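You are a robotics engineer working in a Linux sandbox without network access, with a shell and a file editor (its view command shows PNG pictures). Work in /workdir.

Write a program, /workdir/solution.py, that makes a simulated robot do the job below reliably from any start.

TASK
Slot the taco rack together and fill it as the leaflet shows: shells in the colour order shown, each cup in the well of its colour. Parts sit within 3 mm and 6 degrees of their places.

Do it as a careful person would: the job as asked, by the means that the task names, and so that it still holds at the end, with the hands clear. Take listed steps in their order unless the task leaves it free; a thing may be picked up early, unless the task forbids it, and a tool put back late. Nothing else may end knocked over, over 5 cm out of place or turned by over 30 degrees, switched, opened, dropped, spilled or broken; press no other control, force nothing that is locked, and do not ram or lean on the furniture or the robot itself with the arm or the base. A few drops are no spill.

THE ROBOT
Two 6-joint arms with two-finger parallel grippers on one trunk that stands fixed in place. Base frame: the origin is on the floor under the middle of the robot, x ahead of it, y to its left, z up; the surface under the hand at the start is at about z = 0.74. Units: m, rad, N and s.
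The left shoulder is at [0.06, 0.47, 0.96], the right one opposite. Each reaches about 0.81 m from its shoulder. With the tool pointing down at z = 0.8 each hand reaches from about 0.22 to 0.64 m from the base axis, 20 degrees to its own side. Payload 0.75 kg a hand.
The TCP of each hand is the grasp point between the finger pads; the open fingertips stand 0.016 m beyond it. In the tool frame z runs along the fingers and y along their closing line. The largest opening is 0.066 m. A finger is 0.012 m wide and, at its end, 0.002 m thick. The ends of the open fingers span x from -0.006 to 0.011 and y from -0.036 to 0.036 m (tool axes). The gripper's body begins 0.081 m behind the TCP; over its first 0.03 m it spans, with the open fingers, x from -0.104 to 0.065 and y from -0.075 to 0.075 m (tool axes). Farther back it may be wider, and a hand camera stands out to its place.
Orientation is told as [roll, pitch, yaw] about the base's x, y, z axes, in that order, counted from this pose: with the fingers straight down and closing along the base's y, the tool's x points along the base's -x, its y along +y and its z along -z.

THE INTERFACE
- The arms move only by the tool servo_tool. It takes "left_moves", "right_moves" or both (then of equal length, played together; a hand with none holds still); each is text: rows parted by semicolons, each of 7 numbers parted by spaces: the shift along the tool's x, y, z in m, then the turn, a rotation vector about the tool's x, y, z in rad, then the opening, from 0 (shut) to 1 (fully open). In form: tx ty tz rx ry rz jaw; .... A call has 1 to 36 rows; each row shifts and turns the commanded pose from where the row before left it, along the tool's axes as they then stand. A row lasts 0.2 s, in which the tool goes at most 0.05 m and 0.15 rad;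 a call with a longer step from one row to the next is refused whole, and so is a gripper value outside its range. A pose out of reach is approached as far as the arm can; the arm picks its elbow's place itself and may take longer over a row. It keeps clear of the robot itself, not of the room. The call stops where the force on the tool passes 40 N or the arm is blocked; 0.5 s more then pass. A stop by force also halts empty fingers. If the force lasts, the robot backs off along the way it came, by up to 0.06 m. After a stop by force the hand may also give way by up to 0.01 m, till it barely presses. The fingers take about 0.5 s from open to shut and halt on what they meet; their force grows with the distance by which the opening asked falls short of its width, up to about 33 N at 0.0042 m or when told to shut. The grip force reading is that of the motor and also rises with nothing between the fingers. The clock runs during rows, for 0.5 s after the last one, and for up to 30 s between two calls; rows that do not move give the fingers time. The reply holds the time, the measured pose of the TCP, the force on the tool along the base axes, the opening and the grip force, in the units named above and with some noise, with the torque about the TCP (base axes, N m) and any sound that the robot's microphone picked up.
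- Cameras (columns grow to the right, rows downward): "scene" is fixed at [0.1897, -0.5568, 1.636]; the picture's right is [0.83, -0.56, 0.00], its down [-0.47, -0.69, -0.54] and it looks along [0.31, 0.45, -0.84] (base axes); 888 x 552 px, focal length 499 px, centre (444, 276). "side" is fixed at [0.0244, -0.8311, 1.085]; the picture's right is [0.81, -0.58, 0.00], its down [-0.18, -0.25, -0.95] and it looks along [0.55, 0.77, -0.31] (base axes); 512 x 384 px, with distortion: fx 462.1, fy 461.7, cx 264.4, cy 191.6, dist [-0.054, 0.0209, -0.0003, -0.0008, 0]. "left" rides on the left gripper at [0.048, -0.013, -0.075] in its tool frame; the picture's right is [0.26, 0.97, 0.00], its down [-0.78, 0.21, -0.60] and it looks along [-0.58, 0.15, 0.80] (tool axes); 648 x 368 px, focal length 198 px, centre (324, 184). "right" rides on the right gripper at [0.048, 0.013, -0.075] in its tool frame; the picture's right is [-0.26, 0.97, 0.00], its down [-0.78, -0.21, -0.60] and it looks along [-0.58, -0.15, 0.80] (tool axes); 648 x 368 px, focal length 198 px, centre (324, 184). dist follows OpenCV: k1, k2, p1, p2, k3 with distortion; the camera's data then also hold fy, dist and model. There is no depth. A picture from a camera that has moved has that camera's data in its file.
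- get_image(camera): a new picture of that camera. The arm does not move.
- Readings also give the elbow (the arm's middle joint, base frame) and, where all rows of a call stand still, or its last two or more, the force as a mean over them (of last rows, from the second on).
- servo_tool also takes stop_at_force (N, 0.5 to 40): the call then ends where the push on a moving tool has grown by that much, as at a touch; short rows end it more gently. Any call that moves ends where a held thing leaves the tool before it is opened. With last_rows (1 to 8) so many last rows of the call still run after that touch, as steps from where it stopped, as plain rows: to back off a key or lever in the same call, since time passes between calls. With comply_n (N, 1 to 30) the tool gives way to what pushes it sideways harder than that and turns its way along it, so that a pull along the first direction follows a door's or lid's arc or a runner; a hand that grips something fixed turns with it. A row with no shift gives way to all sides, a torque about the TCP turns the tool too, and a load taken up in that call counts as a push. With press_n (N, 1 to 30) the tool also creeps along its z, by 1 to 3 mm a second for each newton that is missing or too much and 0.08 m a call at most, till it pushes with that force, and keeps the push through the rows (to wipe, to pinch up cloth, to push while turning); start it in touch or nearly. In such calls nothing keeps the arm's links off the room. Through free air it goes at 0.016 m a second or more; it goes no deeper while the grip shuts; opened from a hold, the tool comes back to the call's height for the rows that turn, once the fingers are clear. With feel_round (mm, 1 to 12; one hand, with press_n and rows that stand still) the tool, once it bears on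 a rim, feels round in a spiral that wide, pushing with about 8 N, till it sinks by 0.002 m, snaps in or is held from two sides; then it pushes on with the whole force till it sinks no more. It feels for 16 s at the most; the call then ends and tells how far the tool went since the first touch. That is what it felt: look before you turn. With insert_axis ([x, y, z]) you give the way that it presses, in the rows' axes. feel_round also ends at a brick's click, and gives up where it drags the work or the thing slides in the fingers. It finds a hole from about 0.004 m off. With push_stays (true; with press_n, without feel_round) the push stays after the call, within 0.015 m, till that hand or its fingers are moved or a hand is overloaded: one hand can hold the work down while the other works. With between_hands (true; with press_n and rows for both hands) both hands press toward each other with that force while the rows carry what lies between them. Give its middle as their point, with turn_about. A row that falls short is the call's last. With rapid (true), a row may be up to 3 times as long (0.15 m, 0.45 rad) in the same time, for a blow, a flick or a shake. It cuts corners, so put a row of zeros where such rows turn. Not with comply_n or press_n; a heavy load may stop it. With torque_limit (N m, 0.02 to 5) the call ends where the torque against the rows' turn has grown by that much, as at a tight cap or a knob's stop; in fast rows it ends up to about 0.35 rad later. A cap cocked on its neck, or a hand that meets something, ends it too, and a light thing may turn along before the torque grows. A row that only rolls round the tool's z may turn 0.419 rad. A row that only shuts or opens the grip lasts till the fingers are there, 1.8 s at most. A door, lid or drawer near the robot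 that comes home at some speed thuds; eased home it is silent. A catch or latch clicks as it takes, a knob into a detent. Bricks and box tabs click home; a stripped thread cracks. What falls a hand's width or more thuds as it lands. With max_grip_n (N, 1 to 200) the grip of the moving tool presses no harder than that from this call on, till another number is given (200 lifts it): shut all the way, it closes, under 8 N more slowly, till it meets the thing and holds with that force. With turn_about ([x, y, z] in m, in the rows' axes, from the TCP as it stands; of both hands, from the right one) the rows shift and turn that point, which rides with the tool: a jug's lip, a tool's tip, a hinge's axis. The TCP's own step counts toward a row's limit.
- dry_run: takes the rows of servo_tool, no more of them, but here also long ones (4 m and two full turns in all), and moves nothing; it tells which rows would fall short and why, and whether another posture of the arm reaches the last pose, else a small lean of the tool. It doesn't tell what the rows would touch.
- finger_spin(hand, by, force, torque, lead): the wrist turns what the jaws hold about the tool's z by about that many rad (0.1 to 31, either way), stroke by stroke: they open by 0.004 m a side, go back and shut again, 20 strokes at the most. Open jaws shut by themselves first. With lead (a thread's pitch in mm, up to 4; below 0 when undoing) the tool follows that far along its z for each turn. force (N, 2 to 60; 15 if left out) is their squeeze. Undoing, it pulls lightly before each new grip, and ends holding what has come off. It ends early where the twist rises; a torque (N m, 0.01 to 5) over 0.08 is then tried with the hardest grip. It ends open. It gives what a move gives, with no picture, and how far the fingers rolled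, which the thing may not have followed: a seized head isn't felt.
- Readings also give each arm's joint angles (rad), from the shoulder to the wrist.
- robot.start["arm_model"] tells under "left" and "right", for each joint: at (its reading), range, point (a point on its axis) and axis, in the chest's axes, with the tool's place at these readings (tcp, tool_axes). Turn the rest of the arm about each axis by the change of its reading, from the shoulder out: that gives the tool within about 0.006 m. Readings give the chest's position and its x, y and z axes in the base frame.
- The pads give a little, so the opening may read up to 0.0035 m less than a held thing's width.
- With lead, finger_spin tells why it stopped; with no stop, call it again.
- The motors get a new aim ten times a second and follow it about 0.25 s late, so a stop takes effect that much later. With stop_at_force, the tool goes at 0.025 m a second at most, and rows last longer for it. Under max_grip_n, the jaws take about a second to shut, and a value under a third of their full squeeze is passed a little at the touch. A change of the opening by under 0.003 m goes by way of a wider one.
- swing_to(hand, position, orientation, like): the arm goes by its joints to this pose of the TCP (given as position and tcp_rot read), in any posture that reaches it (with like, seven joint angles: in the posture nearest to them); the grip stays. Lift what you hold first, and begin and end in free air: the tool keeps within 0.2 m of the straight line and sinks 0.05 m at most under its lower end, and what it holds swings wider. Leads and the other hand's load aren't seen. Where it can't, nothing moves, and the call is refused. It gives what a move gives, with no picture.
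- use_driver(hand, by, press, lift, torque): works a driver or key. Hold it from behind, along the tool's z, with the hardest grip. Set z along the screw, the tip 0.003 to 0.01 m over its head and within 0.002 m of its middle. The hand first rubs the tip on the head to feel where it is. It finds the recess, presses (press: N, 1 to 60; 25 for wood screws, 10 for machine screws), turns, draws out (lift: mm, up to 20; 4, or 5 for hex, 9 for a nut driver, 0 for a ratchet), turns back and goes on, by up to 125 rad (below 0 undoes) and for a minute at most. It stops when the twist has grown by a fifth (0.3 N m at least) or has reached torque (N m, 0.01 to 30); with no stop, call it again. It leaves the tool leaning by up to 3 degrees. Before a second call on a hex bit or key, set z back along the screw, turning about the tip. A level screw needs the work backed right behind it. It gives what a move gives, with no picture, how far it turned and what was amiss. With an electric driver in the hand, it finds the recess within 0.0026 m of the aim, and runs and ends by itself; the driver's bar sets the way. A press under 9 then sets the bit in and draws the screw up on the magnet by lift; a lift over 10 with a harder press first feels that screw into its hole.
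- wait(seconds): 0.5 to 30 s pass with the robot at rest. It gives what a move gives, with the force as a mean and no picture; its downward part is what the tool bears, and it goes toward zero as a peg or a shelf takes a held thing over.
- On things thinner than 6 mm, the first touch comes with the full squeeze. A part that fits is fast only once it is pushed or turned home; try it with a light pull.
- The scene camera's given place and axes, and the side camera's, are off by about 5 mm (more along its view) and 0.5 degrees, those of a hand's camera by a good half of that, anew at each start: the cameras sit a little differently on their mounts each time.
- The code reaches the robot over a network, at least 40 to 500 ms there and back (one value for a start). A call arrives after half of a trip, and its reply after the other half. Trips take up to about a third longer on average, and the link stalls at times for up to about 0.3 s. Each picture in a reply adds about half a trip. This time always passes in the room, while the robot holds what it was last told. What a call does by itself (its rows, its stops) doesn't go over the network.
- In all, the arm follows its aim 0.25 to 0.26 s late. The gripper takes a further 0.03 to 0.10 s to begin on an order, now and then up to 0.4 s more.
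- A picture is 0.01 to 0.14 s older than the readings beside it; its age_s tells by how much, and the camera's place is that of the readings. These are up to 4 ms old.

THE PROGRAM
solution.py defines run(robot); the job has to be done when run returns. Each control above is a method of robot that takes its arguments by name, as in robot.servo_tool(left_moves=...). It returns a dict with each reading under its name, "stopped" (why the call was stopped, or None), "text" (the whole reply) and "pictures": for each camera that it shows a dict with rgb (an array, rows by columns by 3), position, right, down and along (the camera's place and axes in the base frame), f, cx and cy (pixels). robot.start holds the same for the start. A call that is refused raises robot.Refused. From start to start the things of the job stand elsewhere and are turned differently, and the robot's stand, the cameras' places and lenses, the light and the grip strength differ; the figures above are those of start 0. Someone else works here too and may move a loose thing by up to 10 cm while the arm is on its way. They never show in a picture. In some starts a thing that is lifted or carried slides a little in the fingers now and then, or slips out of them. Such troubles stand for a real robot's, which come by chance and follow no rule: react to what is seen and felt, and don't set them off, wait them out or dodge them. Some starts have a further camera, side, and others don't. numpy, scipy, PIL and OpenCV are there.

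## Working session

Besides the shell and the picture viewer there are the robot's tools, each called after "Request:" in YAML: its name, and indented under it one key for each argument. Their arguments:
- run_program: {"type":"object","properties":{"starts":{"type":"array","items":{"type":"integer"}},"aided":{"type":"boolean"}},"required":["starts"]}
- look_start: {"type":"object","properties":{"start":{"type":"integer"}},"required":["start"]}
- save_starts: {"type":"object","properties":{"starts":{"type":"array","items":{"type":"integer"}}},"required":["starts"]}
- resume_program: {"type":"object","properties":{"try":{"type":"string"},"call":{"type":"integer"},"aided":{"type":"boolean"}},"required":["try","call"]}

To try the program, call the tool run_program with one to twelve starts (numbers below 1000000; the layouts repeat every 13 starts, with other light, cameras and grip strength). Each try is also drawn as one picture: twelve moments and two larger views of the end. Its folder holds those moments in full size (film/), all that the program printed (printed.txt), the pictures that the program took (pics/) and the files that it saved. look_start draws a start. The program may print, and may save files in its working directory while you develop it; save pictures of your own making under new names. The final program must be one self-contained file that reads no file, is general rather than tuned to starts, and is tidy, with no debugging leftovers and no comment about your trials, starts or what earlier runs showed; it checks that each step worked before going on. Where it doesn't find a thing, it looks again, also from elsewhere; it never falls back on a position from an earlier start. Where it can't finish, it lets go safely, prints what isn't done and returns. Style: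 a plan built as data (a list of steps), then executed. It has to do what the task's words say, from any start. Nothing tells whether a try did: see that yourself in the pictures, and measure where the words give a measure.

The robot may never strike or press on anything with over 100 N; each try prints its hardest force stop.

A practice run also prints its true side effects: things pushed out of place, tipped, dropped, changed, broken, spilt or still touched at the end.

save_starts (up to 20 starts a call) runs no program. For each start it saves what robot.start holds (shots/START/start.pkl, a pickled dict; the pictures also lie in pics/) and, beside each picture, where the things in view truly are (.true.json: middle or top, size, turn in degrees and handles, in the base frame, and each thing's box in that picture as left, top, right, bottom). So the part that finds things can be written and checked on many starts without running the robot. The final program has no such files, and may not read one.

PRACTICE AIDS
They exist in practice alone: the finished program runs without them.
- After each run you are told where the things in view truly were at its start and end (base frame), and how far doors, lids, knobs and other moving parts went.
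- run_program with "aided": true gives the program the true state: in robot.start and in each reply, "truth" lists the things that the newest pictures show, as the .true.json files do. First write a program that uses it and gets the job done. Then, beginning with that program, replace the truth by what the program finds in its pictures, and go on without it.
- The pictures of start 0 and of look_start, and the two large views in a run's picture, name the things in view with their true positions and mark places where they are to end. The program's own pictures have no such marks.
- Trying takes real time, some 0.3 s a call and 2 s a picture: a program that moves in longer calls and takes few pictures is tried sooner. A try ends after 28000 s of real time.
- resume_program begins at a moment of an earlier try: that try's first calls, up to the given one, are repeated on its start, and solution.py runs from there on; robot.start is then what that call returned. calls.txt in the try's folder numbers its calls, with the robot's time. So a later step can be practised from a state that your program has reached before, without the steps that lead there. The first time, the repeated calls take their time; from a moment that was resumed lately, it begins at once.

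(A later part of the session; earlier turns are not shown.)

```bash
cd /workdir/dev; cat src/i_job.py
```

```text
# ---------------------------------------------------------------- the job

SPOTS = grid((0.24, 0.5), (-0.42, 0.43), 0.025)
WIGGLE = np.array([(0, 1.5), (0, -1.5), (1.5, 0), (-1.5, 0), (0, 0)]) * MM
LOOSE = np.array([1.5 * MM, 1.5 * MM, 1.5 * MM, 2 * DEG, 1.5 * DEG, 1 * DEG])
SEATED = np.array([2 * MM, 1 * MM, 0, 2 * DEG, 0, 1 * DEG])
MOST_ASKEW = 5.3 * DEG
AWKWARD = 12.0
ELBOW_ROOM = Shape(prism(circle(0.2, count=8), 0, 0.1))


class Job(Bench):
    def __init__(self, robot):
        super().__init__(robot)
        self.filled = {}

    def open_seats(self):
        return [seat for seat in SEATS if seat.name not in self.filled]

    def spare_parts(self):
        return [thing for thing in self.parts if thing not in self.filled.values()]

    def left_in(self, seat):
        """The parts that were let go in a seat but are not known to sit well."""
        return [thing for thing in self.spare_parts()
                if thing.kind is seat.kind and thing.bearer is self.board and norm(gap(thing.place, seat.place)[:2]) < 0.03]

    # ------------------------------------------------------------ taking and leaving

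    def close_in(self, arm, thing, grip, jaws, top, leeway=5 * MM):
        """Bring the open fingers to a grip on a thing, looking at it from above and from just over its top."""
        root, tool = thing.root, thing.pose @ grip
        arm.set_jaws(OPEN, wait=False)
        self.travel(arm, within_reach(arm.side, raised(tool @ frame((0.02, 0, -0.04)), 0.06)), [tool])
        moved = self.sight(arm, arm.look(), root, ROUGHLY)
        if norm(moved[:2]) > 0.02 or abs(moved[5]) * (len(root.kind.twins) < 3) > 10 * DEG:
            raise Trouble(f'the {root.kind.name} has been moved')
        out = Z * (top + 0.012 - carry(grip, TIP)[2])
        arm.set_jaws(jaws, wait=False)
        for _ in range(3):
            above = frame(out) @ thing.pose @ grip
            arm.shift(above)
            picture = arm.look()
            moved = self.sight(arm, picture, root, NEARLY)
            if norm(moved[:2]) > 0.02:
                raise Trouble(f'the {root.kind.name} has been moved')
            if thing is not root:
                self.measure(thing, [picture], freedom(thing.pose, thing.pose, [2 * MM, 0.7 * MM, 0.5 * MM, DEG, 0.3 * DEG, 0.3 * DEG]))
            if norm(moved[:2]) < 5 * MM:
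                break
        tool = thing.pose @ grip
        arm.settle(frame(out) @ tool, 1.2 * MM)
        arm.shift(tool, 0.008)
        if norm(gap(arm.pose, tool)[:3]) > leeway:
            arm.shift(frame(out) @ tool)
            raise Trouble(f'the fingers met something on the way to the {thing.kind.name}')

    def pick(self, thing, choice):
        arm, kind = self.arms[choice.side], thing.kind
        self.close_in(arm, thing, choice.tool, kind.jaws, 2 * kind.middle[2])
        arm.set_jaws(kind.cradle)
        if not kind.widths[0] < arm.width < kind.widths[1]:
            raise Trouble(f'the fingers missed the {kind.name}')
        thing.place, thing.bearer = inverse(kind.grips.held[choice.grip]), arm
        arm.shift(within_reach(arm.side, raised(arm.goal, 0.055 if kind.cradle else 0.04)), 0.01)
        if not self.holds(arm, thing):
            raise Trouble(f'the {kind.name} did not come up')
        return arm

    def measure_load(self, arm, thing, pictures):
        thing.place = squared(thing.place)
        pads = frame(carry(arm.pose, TIP), thing.pose[:3, :3])
        play = freedom(thing.pose, pads, thing.kind.play * np.repeat([MM, DEG], 3))
        return self.measure(thing, pictures, np.c_[play, arm.wobble(thing.pose, 0.4)])

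    def holds(self, arm, thing):
        """Whether the hand has the thing: the opening tells, but what hangs loosely must also be seen."""
        support = self.measure_load(arm, thing, [arm.look()])
        return thing.kind.widths[0] < arm.width < thing.kind.widths[1] and (support > LIKELY or not thing.kind.cradle)

    def grip_on(self, thing):
        """The tool's pose in a held thing's frame. What hangs can't be levelled by the hand, so it counts as level."""
        tool = thing.bearer.goal
        pose = tool @ thing.place
        return inverse(flat(*pose[:3, 3], yaw_of(pose)) if thing.kind.cradle else pose) @ tool

    def best_twin(self, arm, thing, pose):
        """The pose, or its twin, at which the arm best leaves what it holds."""
        poses = pose @ thing.kind.twins
        costs = awkwardness(arm.side, poses @ self.grip_on(thing), thing.kind.release, self.surroundings(thing))
        if np.isinf(costs.min()):
            costs = strain(arm.side, poses @ self.grip_on(thing), spare=0.5)
        if np.isinf(costs.min()):
            raise Trouble(f'the {arm.side} arm cannot leave the {thing.kind.name} there')
        return poses[costs.argmin()]

    def let_go(self, arm, thing, bearer):
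        if not thing.kind.cradle:
            arm.relax()
        thing.put(thing.pose, bearer)
        for jaws, rise in ((thing.kind.release, 0.012), (thing.kind.jaws, 0.038)):
            arm.set_jaws(jaws)
            arm.shift(within_reach(arm.side, raised(arm.goal, rise)), 0.008)

    def put_down(self, arm, thing, pose):
        tool = self.best_twin(arm, thing, pose) @ self.grip_on(thing)
        self.travel(arm, within_reach(arm.side, raised(tool, 0.025)), [tool])
        arm.shift(raised(tool, -7 * MM if thing.kind.cradle else -3 * MM), 0.006)
        self.let_go(arm, thing, None)
        thing.place = level(thing.place)

    def tug(self, thing, side, tug):
        arm = self.arms[side]
        self.close_in(arm, thing, tug.way[0], tug.jaws, 2 * thing.kind.middle[2])
        arm.set_jaws(tug.closed)
        stops = [arm.goal, *(thing.pose @ tug.way[1:])]
        arm.follow([pose for a, b in zip(stops, stops[1:]) for pose in steady_line(a, b, 0.005)])
        arm.set_jaws(tug.jaws)
        thing.place = level(thing.pose @ tug.after)
        arm.shift(within_reach(side, raised(arm.goal, 0.08)), 0.015)
        arm.set_jaws(OPEN)
        self.sight(arm, arm.look(), thing, ROUGHLY * 1.5)

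    def free_poses(self, thing, reserved=()):
        """Poses at which a thing could stand on bare table, clear of the others and of the reserved bodies."""
        ring = np.vstack([circle(radius, count=12) for radius in (0.03, 0.06)])
        points = np.array([at_height(ring + spot, TABLE) for spot in SPOTS])
        bare = lookup(self.scene.tone('table'), self.scene.project(points)) > 0.3
        bare |= ~self.scene.shows(points.reshape(-1, 3)).reshape(bare.shape)
        yaws = np.arange(0, 2 * np.pi / len(thing.kind.twins), 15 * DEG)
        poses = flat(*SPOTS[bare.mean(1) > 0.85].T[..., None], TABLE, yaws).reshape(-1, 4, 4)
        return poses[clearance(carry(poses, thing.kind.points), [*self.bodies(thing), *reserved]) > 0.035]

    def surroundings(self, thing):
        return FURNITURE + self.bodies(thing)

    def stop_over(self, thing, end, reserved=()):
        """(cost, spot) of the best place on the table for a thing on its way to a pose."""
        return best_stopover(thing.kind, thing.pose, end, self.free_poses(thing, reserved), self.surroundings(thing))

    def free_hand(self, arm):
        """Put what a hand holds down on the handiest bare spot."""
        thing = self.load(arm)
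        poses = (self.free_poses(thing)[:, None] @ thing.kind.twins).reshape(-1, 4, 4)
        costs = awkwardness(arm.side, poses @ self.grip_on(thing), thing.kind.release, self.surroundings(thing))
        costs += 10 * np.linalg.norm(poses[:, :3, 3] - thing.pose[:3, 3], axis=1)
        if not np.isfinite(costs).any():
            raise Trouble(f'there is no room to put the {thing.kind.name} down')
        self.put_down(arm, thing, poses[costs.argmin()])

    def move(self, thing, spot):
        self.put_down(self.pick(thing, best_carry(thing.kind, thing.pose, spot, self.surroundings(thing))), thing, spot)

    def move_aside(self, thing, board, reserved):
        """Move a thing clear of the reserved bodies, best to where it is handy for its seat with the board at a pose."""
        for _ in range(4):
            if not self.loosen(thing):
                break
        for end in (board @ seat_for(thing).place, None):
            spot = self.stop_over(thing, end, reserved)[1]
            if spot is not None:
                return self.move(thing, spot)
        raise Trouble(f'the {thing.kind.name} cannot be moved aside')

    def loosen(self, thing):
        """Tug at a shell that is hard to take, if that helps; tells whether it did."""
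        now = handiness(thing, thing.pose, self.surroundings(thing))
        if not thing.kind.cradle or thing.bearer is not None or now < AWKWARD:
            return False
        cost, side, tug = best_tug(thing, self.surroundings(thing))
        if cost + PARKING_COST < now:
            self.tug(thing, side, tug)
        return cost + PARKING_COST < now

    def make_room(self, thing):
        """Move a loose thing away from one that can't be got at; tells whether there was one to move."""
        around = (ELBOW_ROOM, level(thing.pose))
        near = [other for other in self.spare_parts()
                if other.bearer is None and other is not thing and clearance(carry(other.pose, other.kind.points), [around]) < 0]
        for other in sorted(near, key=lambda other: norm(gap(other.pose, thing.pose)[:3])):
            if self.loosen(other):
                return True
            if np.isfinite(handiness(other, other.pose, self.surroundings(other))):
                self.move_aside(other, self.board.pose, [around])
                return True
        return False

    # ------------------------------------------------------------ sliding the board

    def pull(self, haul):
        arm, (grip, jaws, _) = self.arms[haul.side], haul.pinch
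        self.close_in(arm, self.board, grip, jaws, BOARD_TOP + 0.01, leeway=9 * MM)
        if norm(gap(self.board.pose, haul.way[0])[:2]) < 0.01:
            arm.set_jaws(0)
            if not 0.009 < arm.width < 0.032:
                raise Trouble('the fingers missed the board')
            if self.in_the_way(self.other(arm), haul.way @ grip, hand_points(jaws)):
                self.park(self.other(arm))
            for leg in np.array_split(haul.way[1:haul.steps + 1], (haul.steps + 3) // 4):
                board, hand = level(self.board.pose), arm.pose
                stops = [arm.goal] + [within_reach(arm.side, pose @ inverse(board) @ arm.goal) for pose in leg]
                arm.follow([pose for a, b in zip(stops, stops[1:]) for pose in steady_line(a, b, 0.009)])
                self.board.place = level(arm.pose @ inverse(hand) @ board)
                self.sight(arm, arm.look(), self.board, NEARLY * (1, 1, 0, 0, 0, 4))
                if np.linalg.norm(carry(self.board.pose, BOARD.corners) - carry(leg[-1], BOARD.corners), axis=1).max() > 0.04:
                    break
            arm.relax()
            arm.set_jaws(jaws)
        arm.shift(within_reach(arm.side, raised(arm.goal, 0.08)))
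        arm.set_jaws(OPEN)
        self.sight(arm, arm.look(), self.board, ROUGHLY)

    def haul(self, seats, worth):
        """Pull the board toward where the seats can be filled, if that saves enough; tells whether it did."""
        self.survey()
        later = [seat for seat in self.open_seats() if seat not in seats]
        haul = plan_haul(self.board, seats, later, self.spare_parts(), self.things, worth)
        if haul:
            hands = [body for pose in haul.way[:haul.steps + 1:2] for body in hand_bodies(OPEN, pose @ haul.pinch[0])]
            for thing in haul.in_the_way:
                self.move_aside(thing, haul.way[-1], [*hands, *((BOARD, pose) for pose in haul.way)])
            self.pull(haul)
        return bool(haul)

    def bring_board(self, seats):
        """Slide the board to where the arms can fill the seats, first moving aside what stands in its way."""
        for worth in np.arange(1, 12, 1.5):
            if not self.haul(seats, worth):
                return

    # ------------------------------------------------------------ setting parts in

    def fetch(self, seat):
        """Take a part for a seat, by way of a stop on the table if that is much easier; returns the arm that has it."""
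        for _ in range(10):
            end, kind = self.board.pose @ seat.place, seat.kind
            things = self.left_in(seat) or [thing for thing in self.spare_parts() if thing.kind is kind]
            ease, handiest = cheapest((handiness(thing, thing.pose, self.surroundings(thing)), thing) for thing in things)
            if ease > AWKWARD and any(self.loosen(thing) for thing in things):
                continue
            if np.isinf(ease):
                if handiest.bearer is self.board or not any(self.make_room(thing) for thing in things):
                    raise Trouble(f'no arm can get at the {kind.name}')
                continue
            choice, thing = min(((best_carry(kind, thing.pose, end, self.surroundings(thing)), thing) for thing in things),
                                key=lambda option: option[0].cost)
            if choice.cost > PARKING_COST + 1 and kind.stands:
                cost, spot, other = cheapest((*self.stop_over(thing, end), thing) for thing in things)
                if cost + PARKING_COST < choice.cost:
                    self.move(other, spot)
                    continue
            if np.isfinite(choice.cost):
                return self.pick(thing, choice)
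            if not self.haul([seat], worth=-np.inf):
                break
        raise Trouble(f'no arm can take a {kind.name} to its place')

    def check_load(self, arm, thing, watchers):
        """Measure where the held part is; returns its pose in the board's frame."""
        if self.measure_load(arm, thing, self.pictures_of_rack([*watchers, arm])) < LIKELY and not self.holds(arm, thing):
            raise Trouble(f'the {thing.kind.name} is not in the fingers')
        return inverse(self.board.pose) @ thing.pose

    def tool_for(self, thing, place):
        return self.board.pose @ place @ self.grip_on(thing)

    def line_up(self, arm, thing, watchers, place):
        self.check_load(arm, thing, watchers)
        for _ in range(3):
            arm.settle(self.tool_for(thing, place), 0.7 * MM)
            seen = self.check_load(arm, thing, watchers)
            miss = carry(inverse(place) @ seen, thing.kind.sole) - thing.kind.sole
            if abs(miss[:, :2]).max() < 1.3 * MM and (thing.kind.cradle or np.ptp(miss[:, 2]) < 3 * MM):
                return

    def lower(self, arm, thing, watchers, place):
        """Take a part down through its stages, wiggling it where it catches; tells whether it went all the way."""
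        def sunk(stage):
            return thing.kind.height(inverse(place) @ self.check_load(arm, thing, watchers)) < stage.gate

        def go(offsets, pace):
            stops = [arm.goal] + [self.tool_for(thing, place @ offset) for offset in offsets]
            arm.follow([pose for a, b in zip(stops, stops[1:]) for pose in steady_line(a, b, pace)])

        for stage in thing.kind.stages:
            go(stage.way, 3 * MM)
            if not sunk(stage):
                sole = carry(inverse(self.board.pose @ place) @ thing.pose, thing.kind.sole)[:, 2].mean()
                go([frame((x, y, max(sole - 6 * MM, stage.way[-1][2, 3]))) for x, y in WIGGLE] + [stage.way[-1]], 1 * MM)
                if not sunk(stage):
                    return False
        return True

    def set_in(self, arm, thing, seat):
        """Set the held part in its seat, with the other hand's camera watching, and let it go there."""
        kind = thing.kind
        aim = place = inverse(self.board.pose) @ self.best_twin(arm, thing, self.board.pose @ seat.place)
        tools = [self.tool_for(thing, place @ offset) for offset in (raised(kind.hover, 0.015), SAME)]
        self.travel(arm, tools[0], tools)
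        sweep = [body for tool in (tools[1], raised(tools[0], 0.03)) for body in hand_bodies(kind.release, tool)]
        watcher = self.other(arm)
        watchers = [watcher] if self.watch(watcher, thing, self.board.pose @ place @ between(SAME, kind.hover, 0.5), sweep) else []
        for leeway in np.array([0.7, 0.8, 0.9, 1, 1]) * kind.leeway:
            self.line_up(arm, thing, watchers, aim @ kind.hover)
            if self.lower(arm, thing, watchers, aim):
                if not kind.cradle or self.sits(thing, seat, self.pictures_of_rack([*watchers, arm]), leeway):
                    self.let_go(arm, thing, self.board)
                    return watchers
                miss = carry(inverse(self.board.pose @ place) @ thing.pose, kind.middle)
                aim = aim @ frame(np.clip(-0.6 * miss, -2 * MM, 2 * MM) * (1, 1, 0))
            arm.shift(raised(arm.goal, kind.hover[2, 3] + 5 * MM), 0.008)
        raise Trouble(f'the {kind.name} would not go in')

    def sits(self, thing, seat, pictures, leeway=None):
        """Whether the pictures show a part down in its seat, and near enough to its middle."""
        kind, home = thing.kind, self.board.pose @ seat.place
        support = self.measure(thing, pictures, freedom(thing.pose, thing.pose @ frame(kind.middle), LOOSE))
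        off = inverse(home) @ thing.pose
        if support < LIKELY or abs(kind.height(off)) > kind.stages[-1].gate or lean_of(off) > 2 * MOST_ASKEW:
            return False
        thing.put(home @ flat(*off[:2, 3], 0, yaw_of(off)), thing.bearer)
        self.measure(thing, pictures, freedom(thing.pose, thing.pose, SEATED))
        distance, angle = misplacement(kind, thing.pose, home)
        return distance < (leeway or kind.leeway) and angle < MOST_ASKEW

    def close_look(self, thing):
        """Pictures of a part on the board from both hands, each placed to see it well."""
        self.withdraw()
        watchers = [arm for arm in self.arms.values() if self.watch(arm, thing, thing.pose)]
        if not watchers:
            raise Trouble(f'no camera can be brought to the {thing.kind.name}')
        watchers.sort(key=lambda arm: -norm(gap(arm.pose, thing.pose)[:3]))
        return self.pictures_of_rack(watchers)

    def install(self, seat):
        """Fill a seat, unless a second look shows that the part that was left there sits well after all."""
        self.survey()
        for thing in self.left_in(seat):
            if self.sits(thing, seat, self.close_look(thing)):
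                break
        else:
            arm = next((arm for arm in self.arms.values() if self.load(arm)), None) or self.fetch(seat)
            thing = self.load(arm)
            watchers = self.set_in(arm, thing, seat)
            if not self.sits(thing, seat, self.pictures_of_rack([*watchers, arm])):
                raise Trouble(f'the {thing.kind.name} does not sit well')
        self.filled[seat.name] = thing

    def review(self):
        """Look the shells and cups over once more, and set in again what has shifted."""
        if not self.open_seats():
            pictures = self.close_look(self.filled[SEATS[-3].name])
            for seat in SEATS:
                if seat.kind.stands and not self.sits(self.filled[seat.name], seat, pictures, leeway=5 * MM):
                    del self.filled[seat.name]
        for seat in self.open_seats():
            self.install(seat)

    def withdraw(self):
        for arm in self.arms.values():
            self.park(arm)

    def recover(self, afresh):
        """After trouble, get the hands into free air and put down what they hold; a plate only to start afresh."""
        for arm in self.arms.values():
            load = self.load(arm)
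            if not load and arm.width < 0.058:
                arm.set_jaws(arm.width + 0.008)
            self.lift_clear(arm)
            if load and not self.holds(arm, load):
                load.put(level(load.pose), None)
                load.lost = True
            if not arm.on_track:
                arm.swing(arm.pose)
        for arm in self.arms.values():
            if self.load(arm) and (afresh or self.load(arm).kind.stands):
                self.free_hand(arm)


Step = namedtuple('Step', 'name action arguments', defaults=[()])
TRIES = 6
PLAN = [
    Step('calibrate on the board', Job.calibrate),
    Step('slide the board to where the rack can be built', Job.bring_board, (RACK_SEATS,)),
    *(Step(f'set in {seat.name}', Job.install, (seat,)) for seat in RACK_SEATS),
    Step('slide the board to where the rack can be filled', Job.bring_board, (FILLING_SEATS,)),
    *(Step(f'set in {seat.name}', Job.install, (seat,)) for seat in FILLING_SEATS),
    Step('look the rack over', Job.review),
    Step('take the hands away', Job.withdraw),
]
GIVING_UP = Step('put everything down and take the hands away', Job.withdraw)


def carry_out(job, step, tries=range(TRIES)):
    """Do a step, trying again after trouble; tells whether it was done."""
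    for attempt in tries:
        try:
            if attempt:
                job.recover(afresh=attempt >= TRIES - 2)
            step.action(job, *step.arguments)
            return True
        except (Trouble, job.robot.Refused) as trouble:
            print(f'{step.name}: {trouble}')
    return False


def run(robot):
    job = Job(robot)
    for index, step in enumerate(PLAN):
        if not carry_out(job, step):
            carry_out(job, GIVING_UP, range(TRIES, TRIES + 3))
            print('Not done: ' + '; '.join(step.name for step in PLAN[index:]))
            return
    print('The taco rack is built and filled.')
```

```bash
cd /workdir/dev; cat src/d_vision.py
```

```text
# ---------------------------------------------------------------- pictures

TABLE_COLOUR = np.array([1.2, 1.0, 0.69])
# hue, its tolerance in degrees, and the saturations at which a tone begins and is certain
TONES = {'red': (0, 14, 0.15, 0.3), 'green': (115, 45, 0.1, 0.25), 'yellow': (42, 10, 0.55, 0.68),
         'orange': (17, 10, 0.55, 0.7), 'brick': (9, 12, 0.46, 0.58), 'wood': (21, 9, 0.1, 0.2),
         'table': (37, 10, 0.1, 0.2)}


def ramp(value, low, high):
    return np.clip((value - low) / (high - low), 0, 1)


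def lookup(image, pixels):
    """The image's values at pixel positions of any array shape."""
    grid = (pixels - 0.5).astype(np.float32).reshape(len(pixels), -1, 2)
    values = cv2.remap(image, grid, None, cv2.INTER_LINEAR, borderMode=cv2.BORDER_REPLICATE)
    return values.reshape(pixels.shape[:-1] + image.shape[2:])


def camera_pose(data):
    axes = np.array([data['right'], data['down'], data['along']]).T
    u, _, v = np.linalg.svd(axes)
    return frame(data['position'], u @ v)


class View:
    """A camera's pose and lens, and what may hide things from it."""

    def __init__(self, pose, f, centre, size, blockers=()):
        self.pose, self.f, self.centre, self.size, self.blockers = pose, f, centre, size, list(blockers)

    def project(self, points):
        local = carry(inverse(self.pose), points)
        return self.centre + self.f * local[..., :2] / np.maximum(local[..., 2:], 0.01)

    def frames(self, pixels, margin=0):
        return ((pixels > margin) & (pixels < self.size - margin)).all(-1)

    def shows(self, points, others=()):
        inside = self.frames(self.project(points), 4) & ((points - self.pose[:3, 3]) @ self.pose[:3, 2] > 0.02)
        inside[inside] = ~hidden(self.pose[:3, 3], points[inside], self.blockers + list(others))
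        return inside

    def range_to(self, pose):
        return norm(pose[:3, 3] - self.pose[:3, 3])


class Picture(View):
    """A view with its white-balanced picture."""

    def __init__(self, data, pose, gain=(1, 1, 1), blockers=()):
        rgb = np.asarray(data['rgb'])
        super().__init__(pose, data['f'], np.array([data['cx'], data['cy']]), np.array(rgb.shape[1::-1]), blockers)
        if 'dist' in data:
            lens = [np.array([[self.f, 0, data['cx']], [0, fy, data['cy']], [0, 0, 1]])
                    for fy in (data.get('fy', self.f), self.f)]
            rgb = cv2.undistort(rgb, lens[0], np.asarray(data['dist'], float), None, lens[1])
        rgb = rgb.astype(np.float32) / 255
        burnt = ramp(rgb.max(2, keepdims=True), 0.88, 0.98)
        self.rgb = rgb * (burnt + (1 - burnt) * np.float32(gain))
        self.maps = {}

    def table_gain(self):
        """The white balance that gives the table top its known colour."""
        spots = at_height(grid((0.22, 0.62), (-0.5, 0.45), 0.01), TABLE)
        colours = lookup(self.rgb, self.project(spots[self.shows(spots)]))
        colours = colours[(colours[:, 0] > 1.2 * colours[:, 2]) & (colours[:, 1] > 0.2) & (colours.max(1) < 0.9)]
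        if len(colours) < 50:
            return np.ones(3)
        return TABLE_COLOUR / np.median(colours / colours[:, 1:2], 0)

    def tone(self, name, blur=0):
        """How much each pixel is of the named colour, from 0 to 1."""
        if (name, blur) not in self.maps:
            self.maps[name, blur] = cv2.GaussianBlur(self.tone(name), (0, 0), blur) if blur else self.classify(name)
        return self.maps[name, blur]

    def classify(self, name):
        if 'planes' not in self.maps:
            smooth = cv2.GaussianBlur(self.rgb, (0, 0), 0.7)
            self.maps['planes'] = cv2.split(smooth) + cv2.split(cv2.cvtColor(smooth, cv2.COLOR_RGB2HSV))
        red, green, blue, hue, saturation, value = self.maps['planes']
        if name == 'dark':
            around = cv2.morphologyEx(value, cv2.MORPH_CLOSE, np.ones((17, 17)))
            return ramp(1 - value / (around + 0.01), 0.15, 0.45)
        if name == 'grey':
            grey = ramp(abs(red - blue) / (red + green + blue + 0.1), 0.11, 0.06) * ramp(value, 0.7, 0.5)
            return np.maximum(grey, ramp(value / np.percentile(value, 85), 0.6, 0.45).astype(np.float32))
        if name == 'salsa':
            return np.maximum(self.tone('red'), self.tone('brick'))
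        if name == 'paper':
            return ramp(saturation, 0.32, 0.22) * ramp(value / np.median(value), 0.5, 0.7)
        if name == 'teal':
            return ramp((green - red) / (green + 0.03), 0.02, 0.13) * ramp((blue - red) / (green + 0.03), -0.27, -0.12)
        if name == 'purple':
            return (ramp((blue - green) / (green + 0.03), -0.04, 0.05) * ramp((red - green) / (green + 0.03), 0, 0.1)
                    * ramp(red / (blue + 0.01), 1.5, 1.25))
        middle, tolerance, faint, full = TONES[name]
        return (ramp(abs(wrap(hue - middle, 360)), 1.3 * tolerance, 0.7 * tolerance)
                * ramp(saturation, faint, full) * ramp(saturation * value, 0.02, 0.045)).astype(np.float32)


# ---------------------------------------------------------------- fitting shapes to pictures

GROWTH = (-0.3, 0.4)
SHAPE_ERROR = 0.8 * MM

Marks = namedtuple('Marks', 'point along out tone outline solid')
Fit = namedtuple('Fit', 'pose support count spread')


def visible_marks(picture, parts, pose, others=(), pitch=3.0):
    """The marks of a rigid group of parts, (shape, place in the group), that the picture should show."""
    bodies = [(shape, pose @ place) for shape, place in parts]
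    found = []
    eye = picture.pose[:3, 3]
    for (shape, place), (_, body) in zip(parts, bodies):
        sight = carry(inverse(body), eye) - shape.point
        left, right = (sight * shape.left).sum(1) > 0, (sight * shape.right).sum(1) > 0
        index = np.flatnonzero((left != right) | (left & shape.crease))
        points = carry(body, shape.point[index])
        lengths = np.linalg.norm(picture.project(carry(body, shape.point[index] + shape.along[index]))
                                 - picture.project(points), axis=1)
        keep = np.diff(np.floor(np.cumsum(np.minimum(lengths / pitch, 1))), prepend=0) > 0
        keep[keep] = picture.shows(points[keep], bodies + list(others))
        alike = [other for other in (*bodies, *others) if other[0].colour == shape.colour and other[1] is not body]
        if shape.colour and alike:
            keep[keep] = ~hidden(eye, 3 * carry(body, (shape.point + MM * shape.out)[index[keep]]) - 2 * eye, alike)
        index = index[keep]
        found.append((carry(place, shape.point[index]), unit(shape.along[index]) @ place[:3, :3].T,
                      shape.out[index] @ place[:3, :3].T, shape.tone[index],
                      (left != right)[index] | shape.painted[index], ~shape.painted[index]))
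    return Marks(*(np.concatenate(column) for column in zip(*found)))


def cast(picture, marks, pose):
    """Where the marks fall in the picture, and their outward normals there."""
    pixels = picture.project(carry(pose, marks.point))
    along = unit(picture.project(carry(pose, marks.point + 0.2 * MM * marks.along)) - pixels)
    normals = along[:, ::-1] * [1, -1]
    out = picture.project(carry(pose, marks.point + 0.2 * MM * marks.out)) - pixels
    return pixels, normals * np.where((normals * out).sum(1, keepdims=True) < 0, -1, 1)


def contrast(picture, marks, pixels, normals, reach):
    """How much more each outline mark has its colour just inside than just outside; pixels may hold many guesses."""
    scores = np.zeros(pixels.shape[:-1])
    for name in set(marks.tone[marks.outline]):
        chosen = marks.outline & (marks.tone == name)
        image, at, step = picture.tone(name, reach * 0.6), pixels[..., chosen, :], normals[chosen] * reach
        inner, outer = lookup(image, at - step), lookup(image, at + step)
        scores[..., chosen] = inner - outer if name != 'dark' else lookup(image, at) - lookup(image, at + 3 * step)
    return scores * picture.frames(pixels)


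def search(picture, parts, pose, slack, others=(), rng=None, reaches=(6, 5, 4, 3, 2, 2, 1.5, 1.5)):
    """A rough fit by colour: guesses drawn within the slack close in on the best outline."""
    rng = rng or np.random.default_rng(0)
    mean, spread = np.zeros(slack.shape[1]), np.eye(slack.shape[1])
    for reach in reaches:
        here = nudged(pose, slack @ mean)
        marks = visible_marks(picture, parts, here, others, pitch=6.0)
        if marks.outline.sum() < 5:
            return here
        guesses = mean + rng.standard_normal((500, len(mean))) @ spread.T
        steps = guesses @ slack.T
        offsets = marks.point @ pose[:3, :3].T
        angles = np.linalg.norm(steps[:, 3:], axis=1)[:, None, None] + 1e-9
        axes = steps[:, None, 3:] / angles
        swing = np.cross(axes, offsets)
        points = offsets + np.sin(angles) * swing + (1 - np.cos(angles)) * np.cross(axes, swing)
        pixels = picture.project(points + pose[:3, 3] + steps[:, None, :3])
        scores = contrast(picture, marks, pixels, cast(picture, marks, here)[1], reach).sum(1) / marks.outline.sum()
        best = guesses[np.argsort(0.004 * (guesses ** 2).sum(1) - scores)[:25]]
        mean = best[:10].mean(0)
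        spread = np.linalg.cholesky(np.cov(best.T) * 1.2 + 0.15 * spread @ spread.T)
    return nudged(pose, slack @ mean)


def edge_offsets(picture, marks, pixels, normals, reach):
    """How far along its normal each mark's edge lies in the picture, and how clear it is."""
    offsets = np.arange(-reach - 2, reach + 2.1, 0.5)
    line = pixels[:, None] + normals[:, None] * offsets[:, None]
    across = normals[:, None, ::-1] * [1, -1]
    colour = sum(lookup(picture.rgb, line + across * k) for k in (-1, 0, 1)) / 3
    slope = colour[:, 2:] - colour[:, :-2]
    shading = (slope * unit(colour[:, 1:-1] + 0.01)).sum(2)
    strength = np.sqrt(np.maximum(6 * (slope ** 2).sum(2) - 5.8 * shading ** 2, 0))
    strength /= colour.mean((1, 2))[:, None] + 0.1
    favour = np.ones_like(strength)
    for name in set(marks.tone[marks.outline]):
        chosen = marks.outline & (marks.tone == name)
        tone = lookup(picture.tone(name), line[chosen])
        drop = np.pad(tone[:, :-6] - tone[:, 6:], ((0, 0), (2, 2)), 'edge')
        favour[chosen] = (0.3 + ramp(drop, -0.1, 0.6)) * ((shading[chosen] > 0) if name == 'dark' else drop > -0.2)
    peaks = (strength[:, 1:-1] >= strength[:, :-2]) & (strength[:, 1:-1] > strength[:, 2:])
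    score = (np.sqrt(strength) * favour)[:, 1:-1] * peaks * np.exp(-0.5 * (offsets[2:-2] / reach) ** 2)
    rows, best = np.arange(len(pixels)), score.argmax(1) + 1
    before, peak, after = (strength[rows, best + k] for k in (-1, 0, 1))
    shift = np.clip(0.25 * (before - after) / np.minimum(before - 2 * peak + after, -1e-6), -0.3, 0.3)
    return offsets[best + 1] + shift, ramp(peak, 0.015, 0.08) * np.minimum(favour[rows, best], 1) * peaks[rows, best - 1]


def coloured(picture, marks, pixels, normals):
    """Which marks have their colour close inside them."""
    found = np.ones(len(pixels), bool)
    for name in set(marks.tone) - {'dark'}:
        chosen = marks.tone == name
        inside = pixels[chosen, None] - normals[chosen, None] * np.array([[1], [2.5], [5]])
        found[chosen] = lookup(picture.tone(name), inside).max(1) > 0.15
    return found


def leverage(view, marks, pose):
    """For each mark, how many pixels a step of the pose moves it across its edge."""
    pixels, normals = cast(view, marks, pose)
    points = carry(pose, marks.point)
    depths = (points - view.pose[:3, 3]) @ view.pose[:3, 2]
    pull = np.c_[normals * view.f, -(normals * (pixels - view.centre)).sum(1)] / depths[:, None]
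    pull = pull @ view.pose[:3, :3].T
    return np.c_[pull, np.cross(points - pose[:3, 3], pull)]


def edge_terms(picture, marks, pose, reach):
    """For each mark: its leverage, its offset from its edge in the picture, and its weight."""
    offsets, weights = edge_offsets(picture, marks, *cast(picture, marks, pose), reach)
    return leverage(picture, marks, pose), offsets, weights * np.where(marks.outline, 1, 0.3)


def refine(picture, parts, prior, slack, start=None, others=(), reaches=(5, 4, 3, 2, 2, 1.5)):
    """A fine fit to the picture's edges; the prior pose may be off by the columns of slack.

    Blur and glare eat into a silhouette, so a seventh unknown tells by how many pixels it has grown.
    """
    pose, growth = prior if start is None else start, GROWTH[0]
    u, sizes, _ = np.linalg.svd(slack, full_matrices=False)
    stiffness = np.eye(7) / GROWTH[1] ** 2
    stiffness[:6, :6] = u @ np.diag(1 / (sizes ** 2 + 1e-10)) @ u.T + 1e10 * (np.eye(6) - u @ u.T)
    for reach in reaches:
        marks = visible_marks(picture, parts, pose, others)
        if len(marks.point) < 8:
            return Fit(pose, 0.0, 0, slack @ slack.T)
        slopes, offsets, weights = edge_terms(picture, marks, pose, reach)
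        sureness = 1 / (1 + (SHAPE_ERROR * np.linalg.norm(slopes[:, :3], axis=1)) ** 2 * marks.solid)
        slopes, step, scale = np.c_[slopes, marks.outline & marks.solid], np.r_[np.zeros(6), growth], max(0.5, reach / 3)
        for _ in range(4):
            trust = sureness * weights / (1 + ((offsets - slopes @ step) / scale) ** 2) ** 2
            normal = (slopes.T * trust) @ slopes + stiffness
            step = np.linalg.solve(normal, slopes.T @ (trust * offsets) + stiffness @ np.r_[gap(pose, prior), GROWTH[0]])
        pose, growth = nudged(pose, step[:6]), step[6]
    pixels, normals = cast(picture, marks, pose)
    agrees = (abs(offsets - slopes @ step) < 1.0) & (weights > 0.2) & coloured(picture, marks, pixels, normals)
    agrees = agrees[marks.outline]
    return Fit(pose, float(agrees.mean()) if len(agrees) else 0.0, int(agrees.sum()), np.linalg.inv(normal)[:6, :6])


def locate(picture, parts, prior, slack, others=(), searches=2):
    """The best of several fits near a prior pose."""
    rng = np.random.default_rng(0)
    starts = [prior] + [search(picture, parts, prior, slack, others, rng) for _ in range(searches)]
    fits = [refine(picture, parts, prior, slack, start, others, (3, 2.5, 2, 2, 1.5, 1.5)) for start in starts]
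    return max(fits, key=lambda fit: fit.count * fit.support)


def clipped(polygon, near=0.015):
    """What is left of a polygon, in a camera's frame, ahead of that camera."""
    kept = []
    for a, b in zip(polygon, np.roll(polygon, -1, 0)):
        if a[2] > near:
            kept.append(a)
        if (a[2] > near) != (b[2] > near):
            kept.append(a + (b - a) * (near - a[2]) / (b[2] - a[2]))
    return np.array(kept)


def silhouette(view, bodies):
    mask = np.zeros(view.size[::-1], np.uint8)
    for shape, pose in bodies:
        triangles = carry(inverse(view.pose) @ pose, shape.triangles)
        ahead = (triangles[..., 2] > 0.015).sum(1)
        for polygon in [*triangles[ahead == 3], *map(clipped, triangles[ahead % 3 > 0])]:
            pixels = view.centre + view.f * polygon[:, :2] / polygon[:, 2:]
            cv2.fillConvexPoly(mask, np.round((pixels - 0.5) * 4).astype(np.int32), 1, shift=2)
    return mask


def likeness(picture, parts, pose, others=()):
    """How well the parts' colours fill their silhouette and end there, from 0 to 1; what is hidden doesn't count."""
    whole = silhouette(picture, [(shape, pose @ place) for shape, place in parts if len(shape.tone)])
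    tone = np.max([picture.tone(name) for shape, _ in parts for name in set(shape.tone) - {'dark'}], axis=0)
    nearer = [body for body in others if picture.range_to(body[1]) < picture.range_to(pose) and body[0] is not BOARD]
    plain = [(shape, pose @ place) for shape, place in parts if not len(shape.tone)]
    shown = silhouette(picture, picture.blockers + nearer + plain) == 0
    rim = max(2, int(0.12 * np.sqrt(whole.sum())))
    around = cv2.dilate(whole, np.ones((2 * rim + 1,) * 2)) > whole
    inside = tone[shown & (whole > 0)]
    return float(inside.sum() / (len(inside) + tone[shown & around].sum() + 0.15 * whole.sum() + 1))


def rough_guesses(picture, parts, rest, period, key, region):
    """Scored poses of the parts in one rest, with their key point wherever the region shows its colour."""
    tone, point = key
    bare = View(picture.pose, picture.f, picture.centre, picture.size)
    seeds = at_height(region, carry(rest, point)[2])
    pixels = picture.project(seeds)
    seeds = seeds[(lookup(picture.tone(tone, 1.0), pixels) > 0.25) & picture.frames(pixels)]
    cells = np.unique(np.floor(seeds / 0.1), axis=0, return_inverse=True)[1].ravel()
    for cell in set(cells):
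        middle = seeds[cells == cell].mean(0)
        shifts = seeds[cells == cell] - middle
        reach = float(np.clip(np.round(4 * MM * picture.f / norm(middle - picture.pose[:3, 3])), 2, 7))
        for yaw in np.arange(*period, 0.012 / max(shape.radius for shape, _ in parts)):
            pose = flat(0, 0, 0, yaw) @ rest
            pose[:3, 3] += middle - carry(pose, point)
            marks = visible_marks(bare, parts, pose, pitch=2 * reach)
            if marks.outline.sum() >= 8:
                pixels = picture.project(carry(pose, marks.point) + shifts[:, None])
                scores = contrast(picture, marks, pixels, cast(picture, marks, pose)[1], reach).sum(1)
                yield scores.max() / (marks.outline.sum() + 5), frame(shifts[scores.argmax()]) @ pose


def spot(picture, parts, rests, key, region, others=(), most=5):
    """(merit, pose) of the likeliest places of the parts in a region, each in one of the rests (pose, yaw range)."""
    guesses = [guess for rest, period in rests for guess in rough_guesses(picture, parts, rest, period, key, region)]
    found, tried = [], []
    for score, pose in sorted(guesses, key=lambda guess: -guess[0]):
        if len(found) == most or score < 0.05:
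            break
        if all(norm(pose[:3, 3] - other[:3, 3]) > 0.03 or abs(pose[:3, 2] @ other[:3, 2]) < 0.9 for other in tried):
            tried.append(pose)
            slack = freedom(pose, frame(pose[:3, 3]), [5 * MM, 5 * MM, 2 * MM, 0.3 * DEG, 0.3 * DEG, 5 * DEG])
            rough = search(picture, parts, pose, slack, others, reaches=(3, 2, 2, 1.5, 1.5))
            fit = refine(picture, parts, pose, slack, rough, others, reaches=(2, 2, 1.5))
            found.append((np.sqrt(fit.support * likeness(picture, parts, fit.pose, others)), fit.pose))
    return found
```

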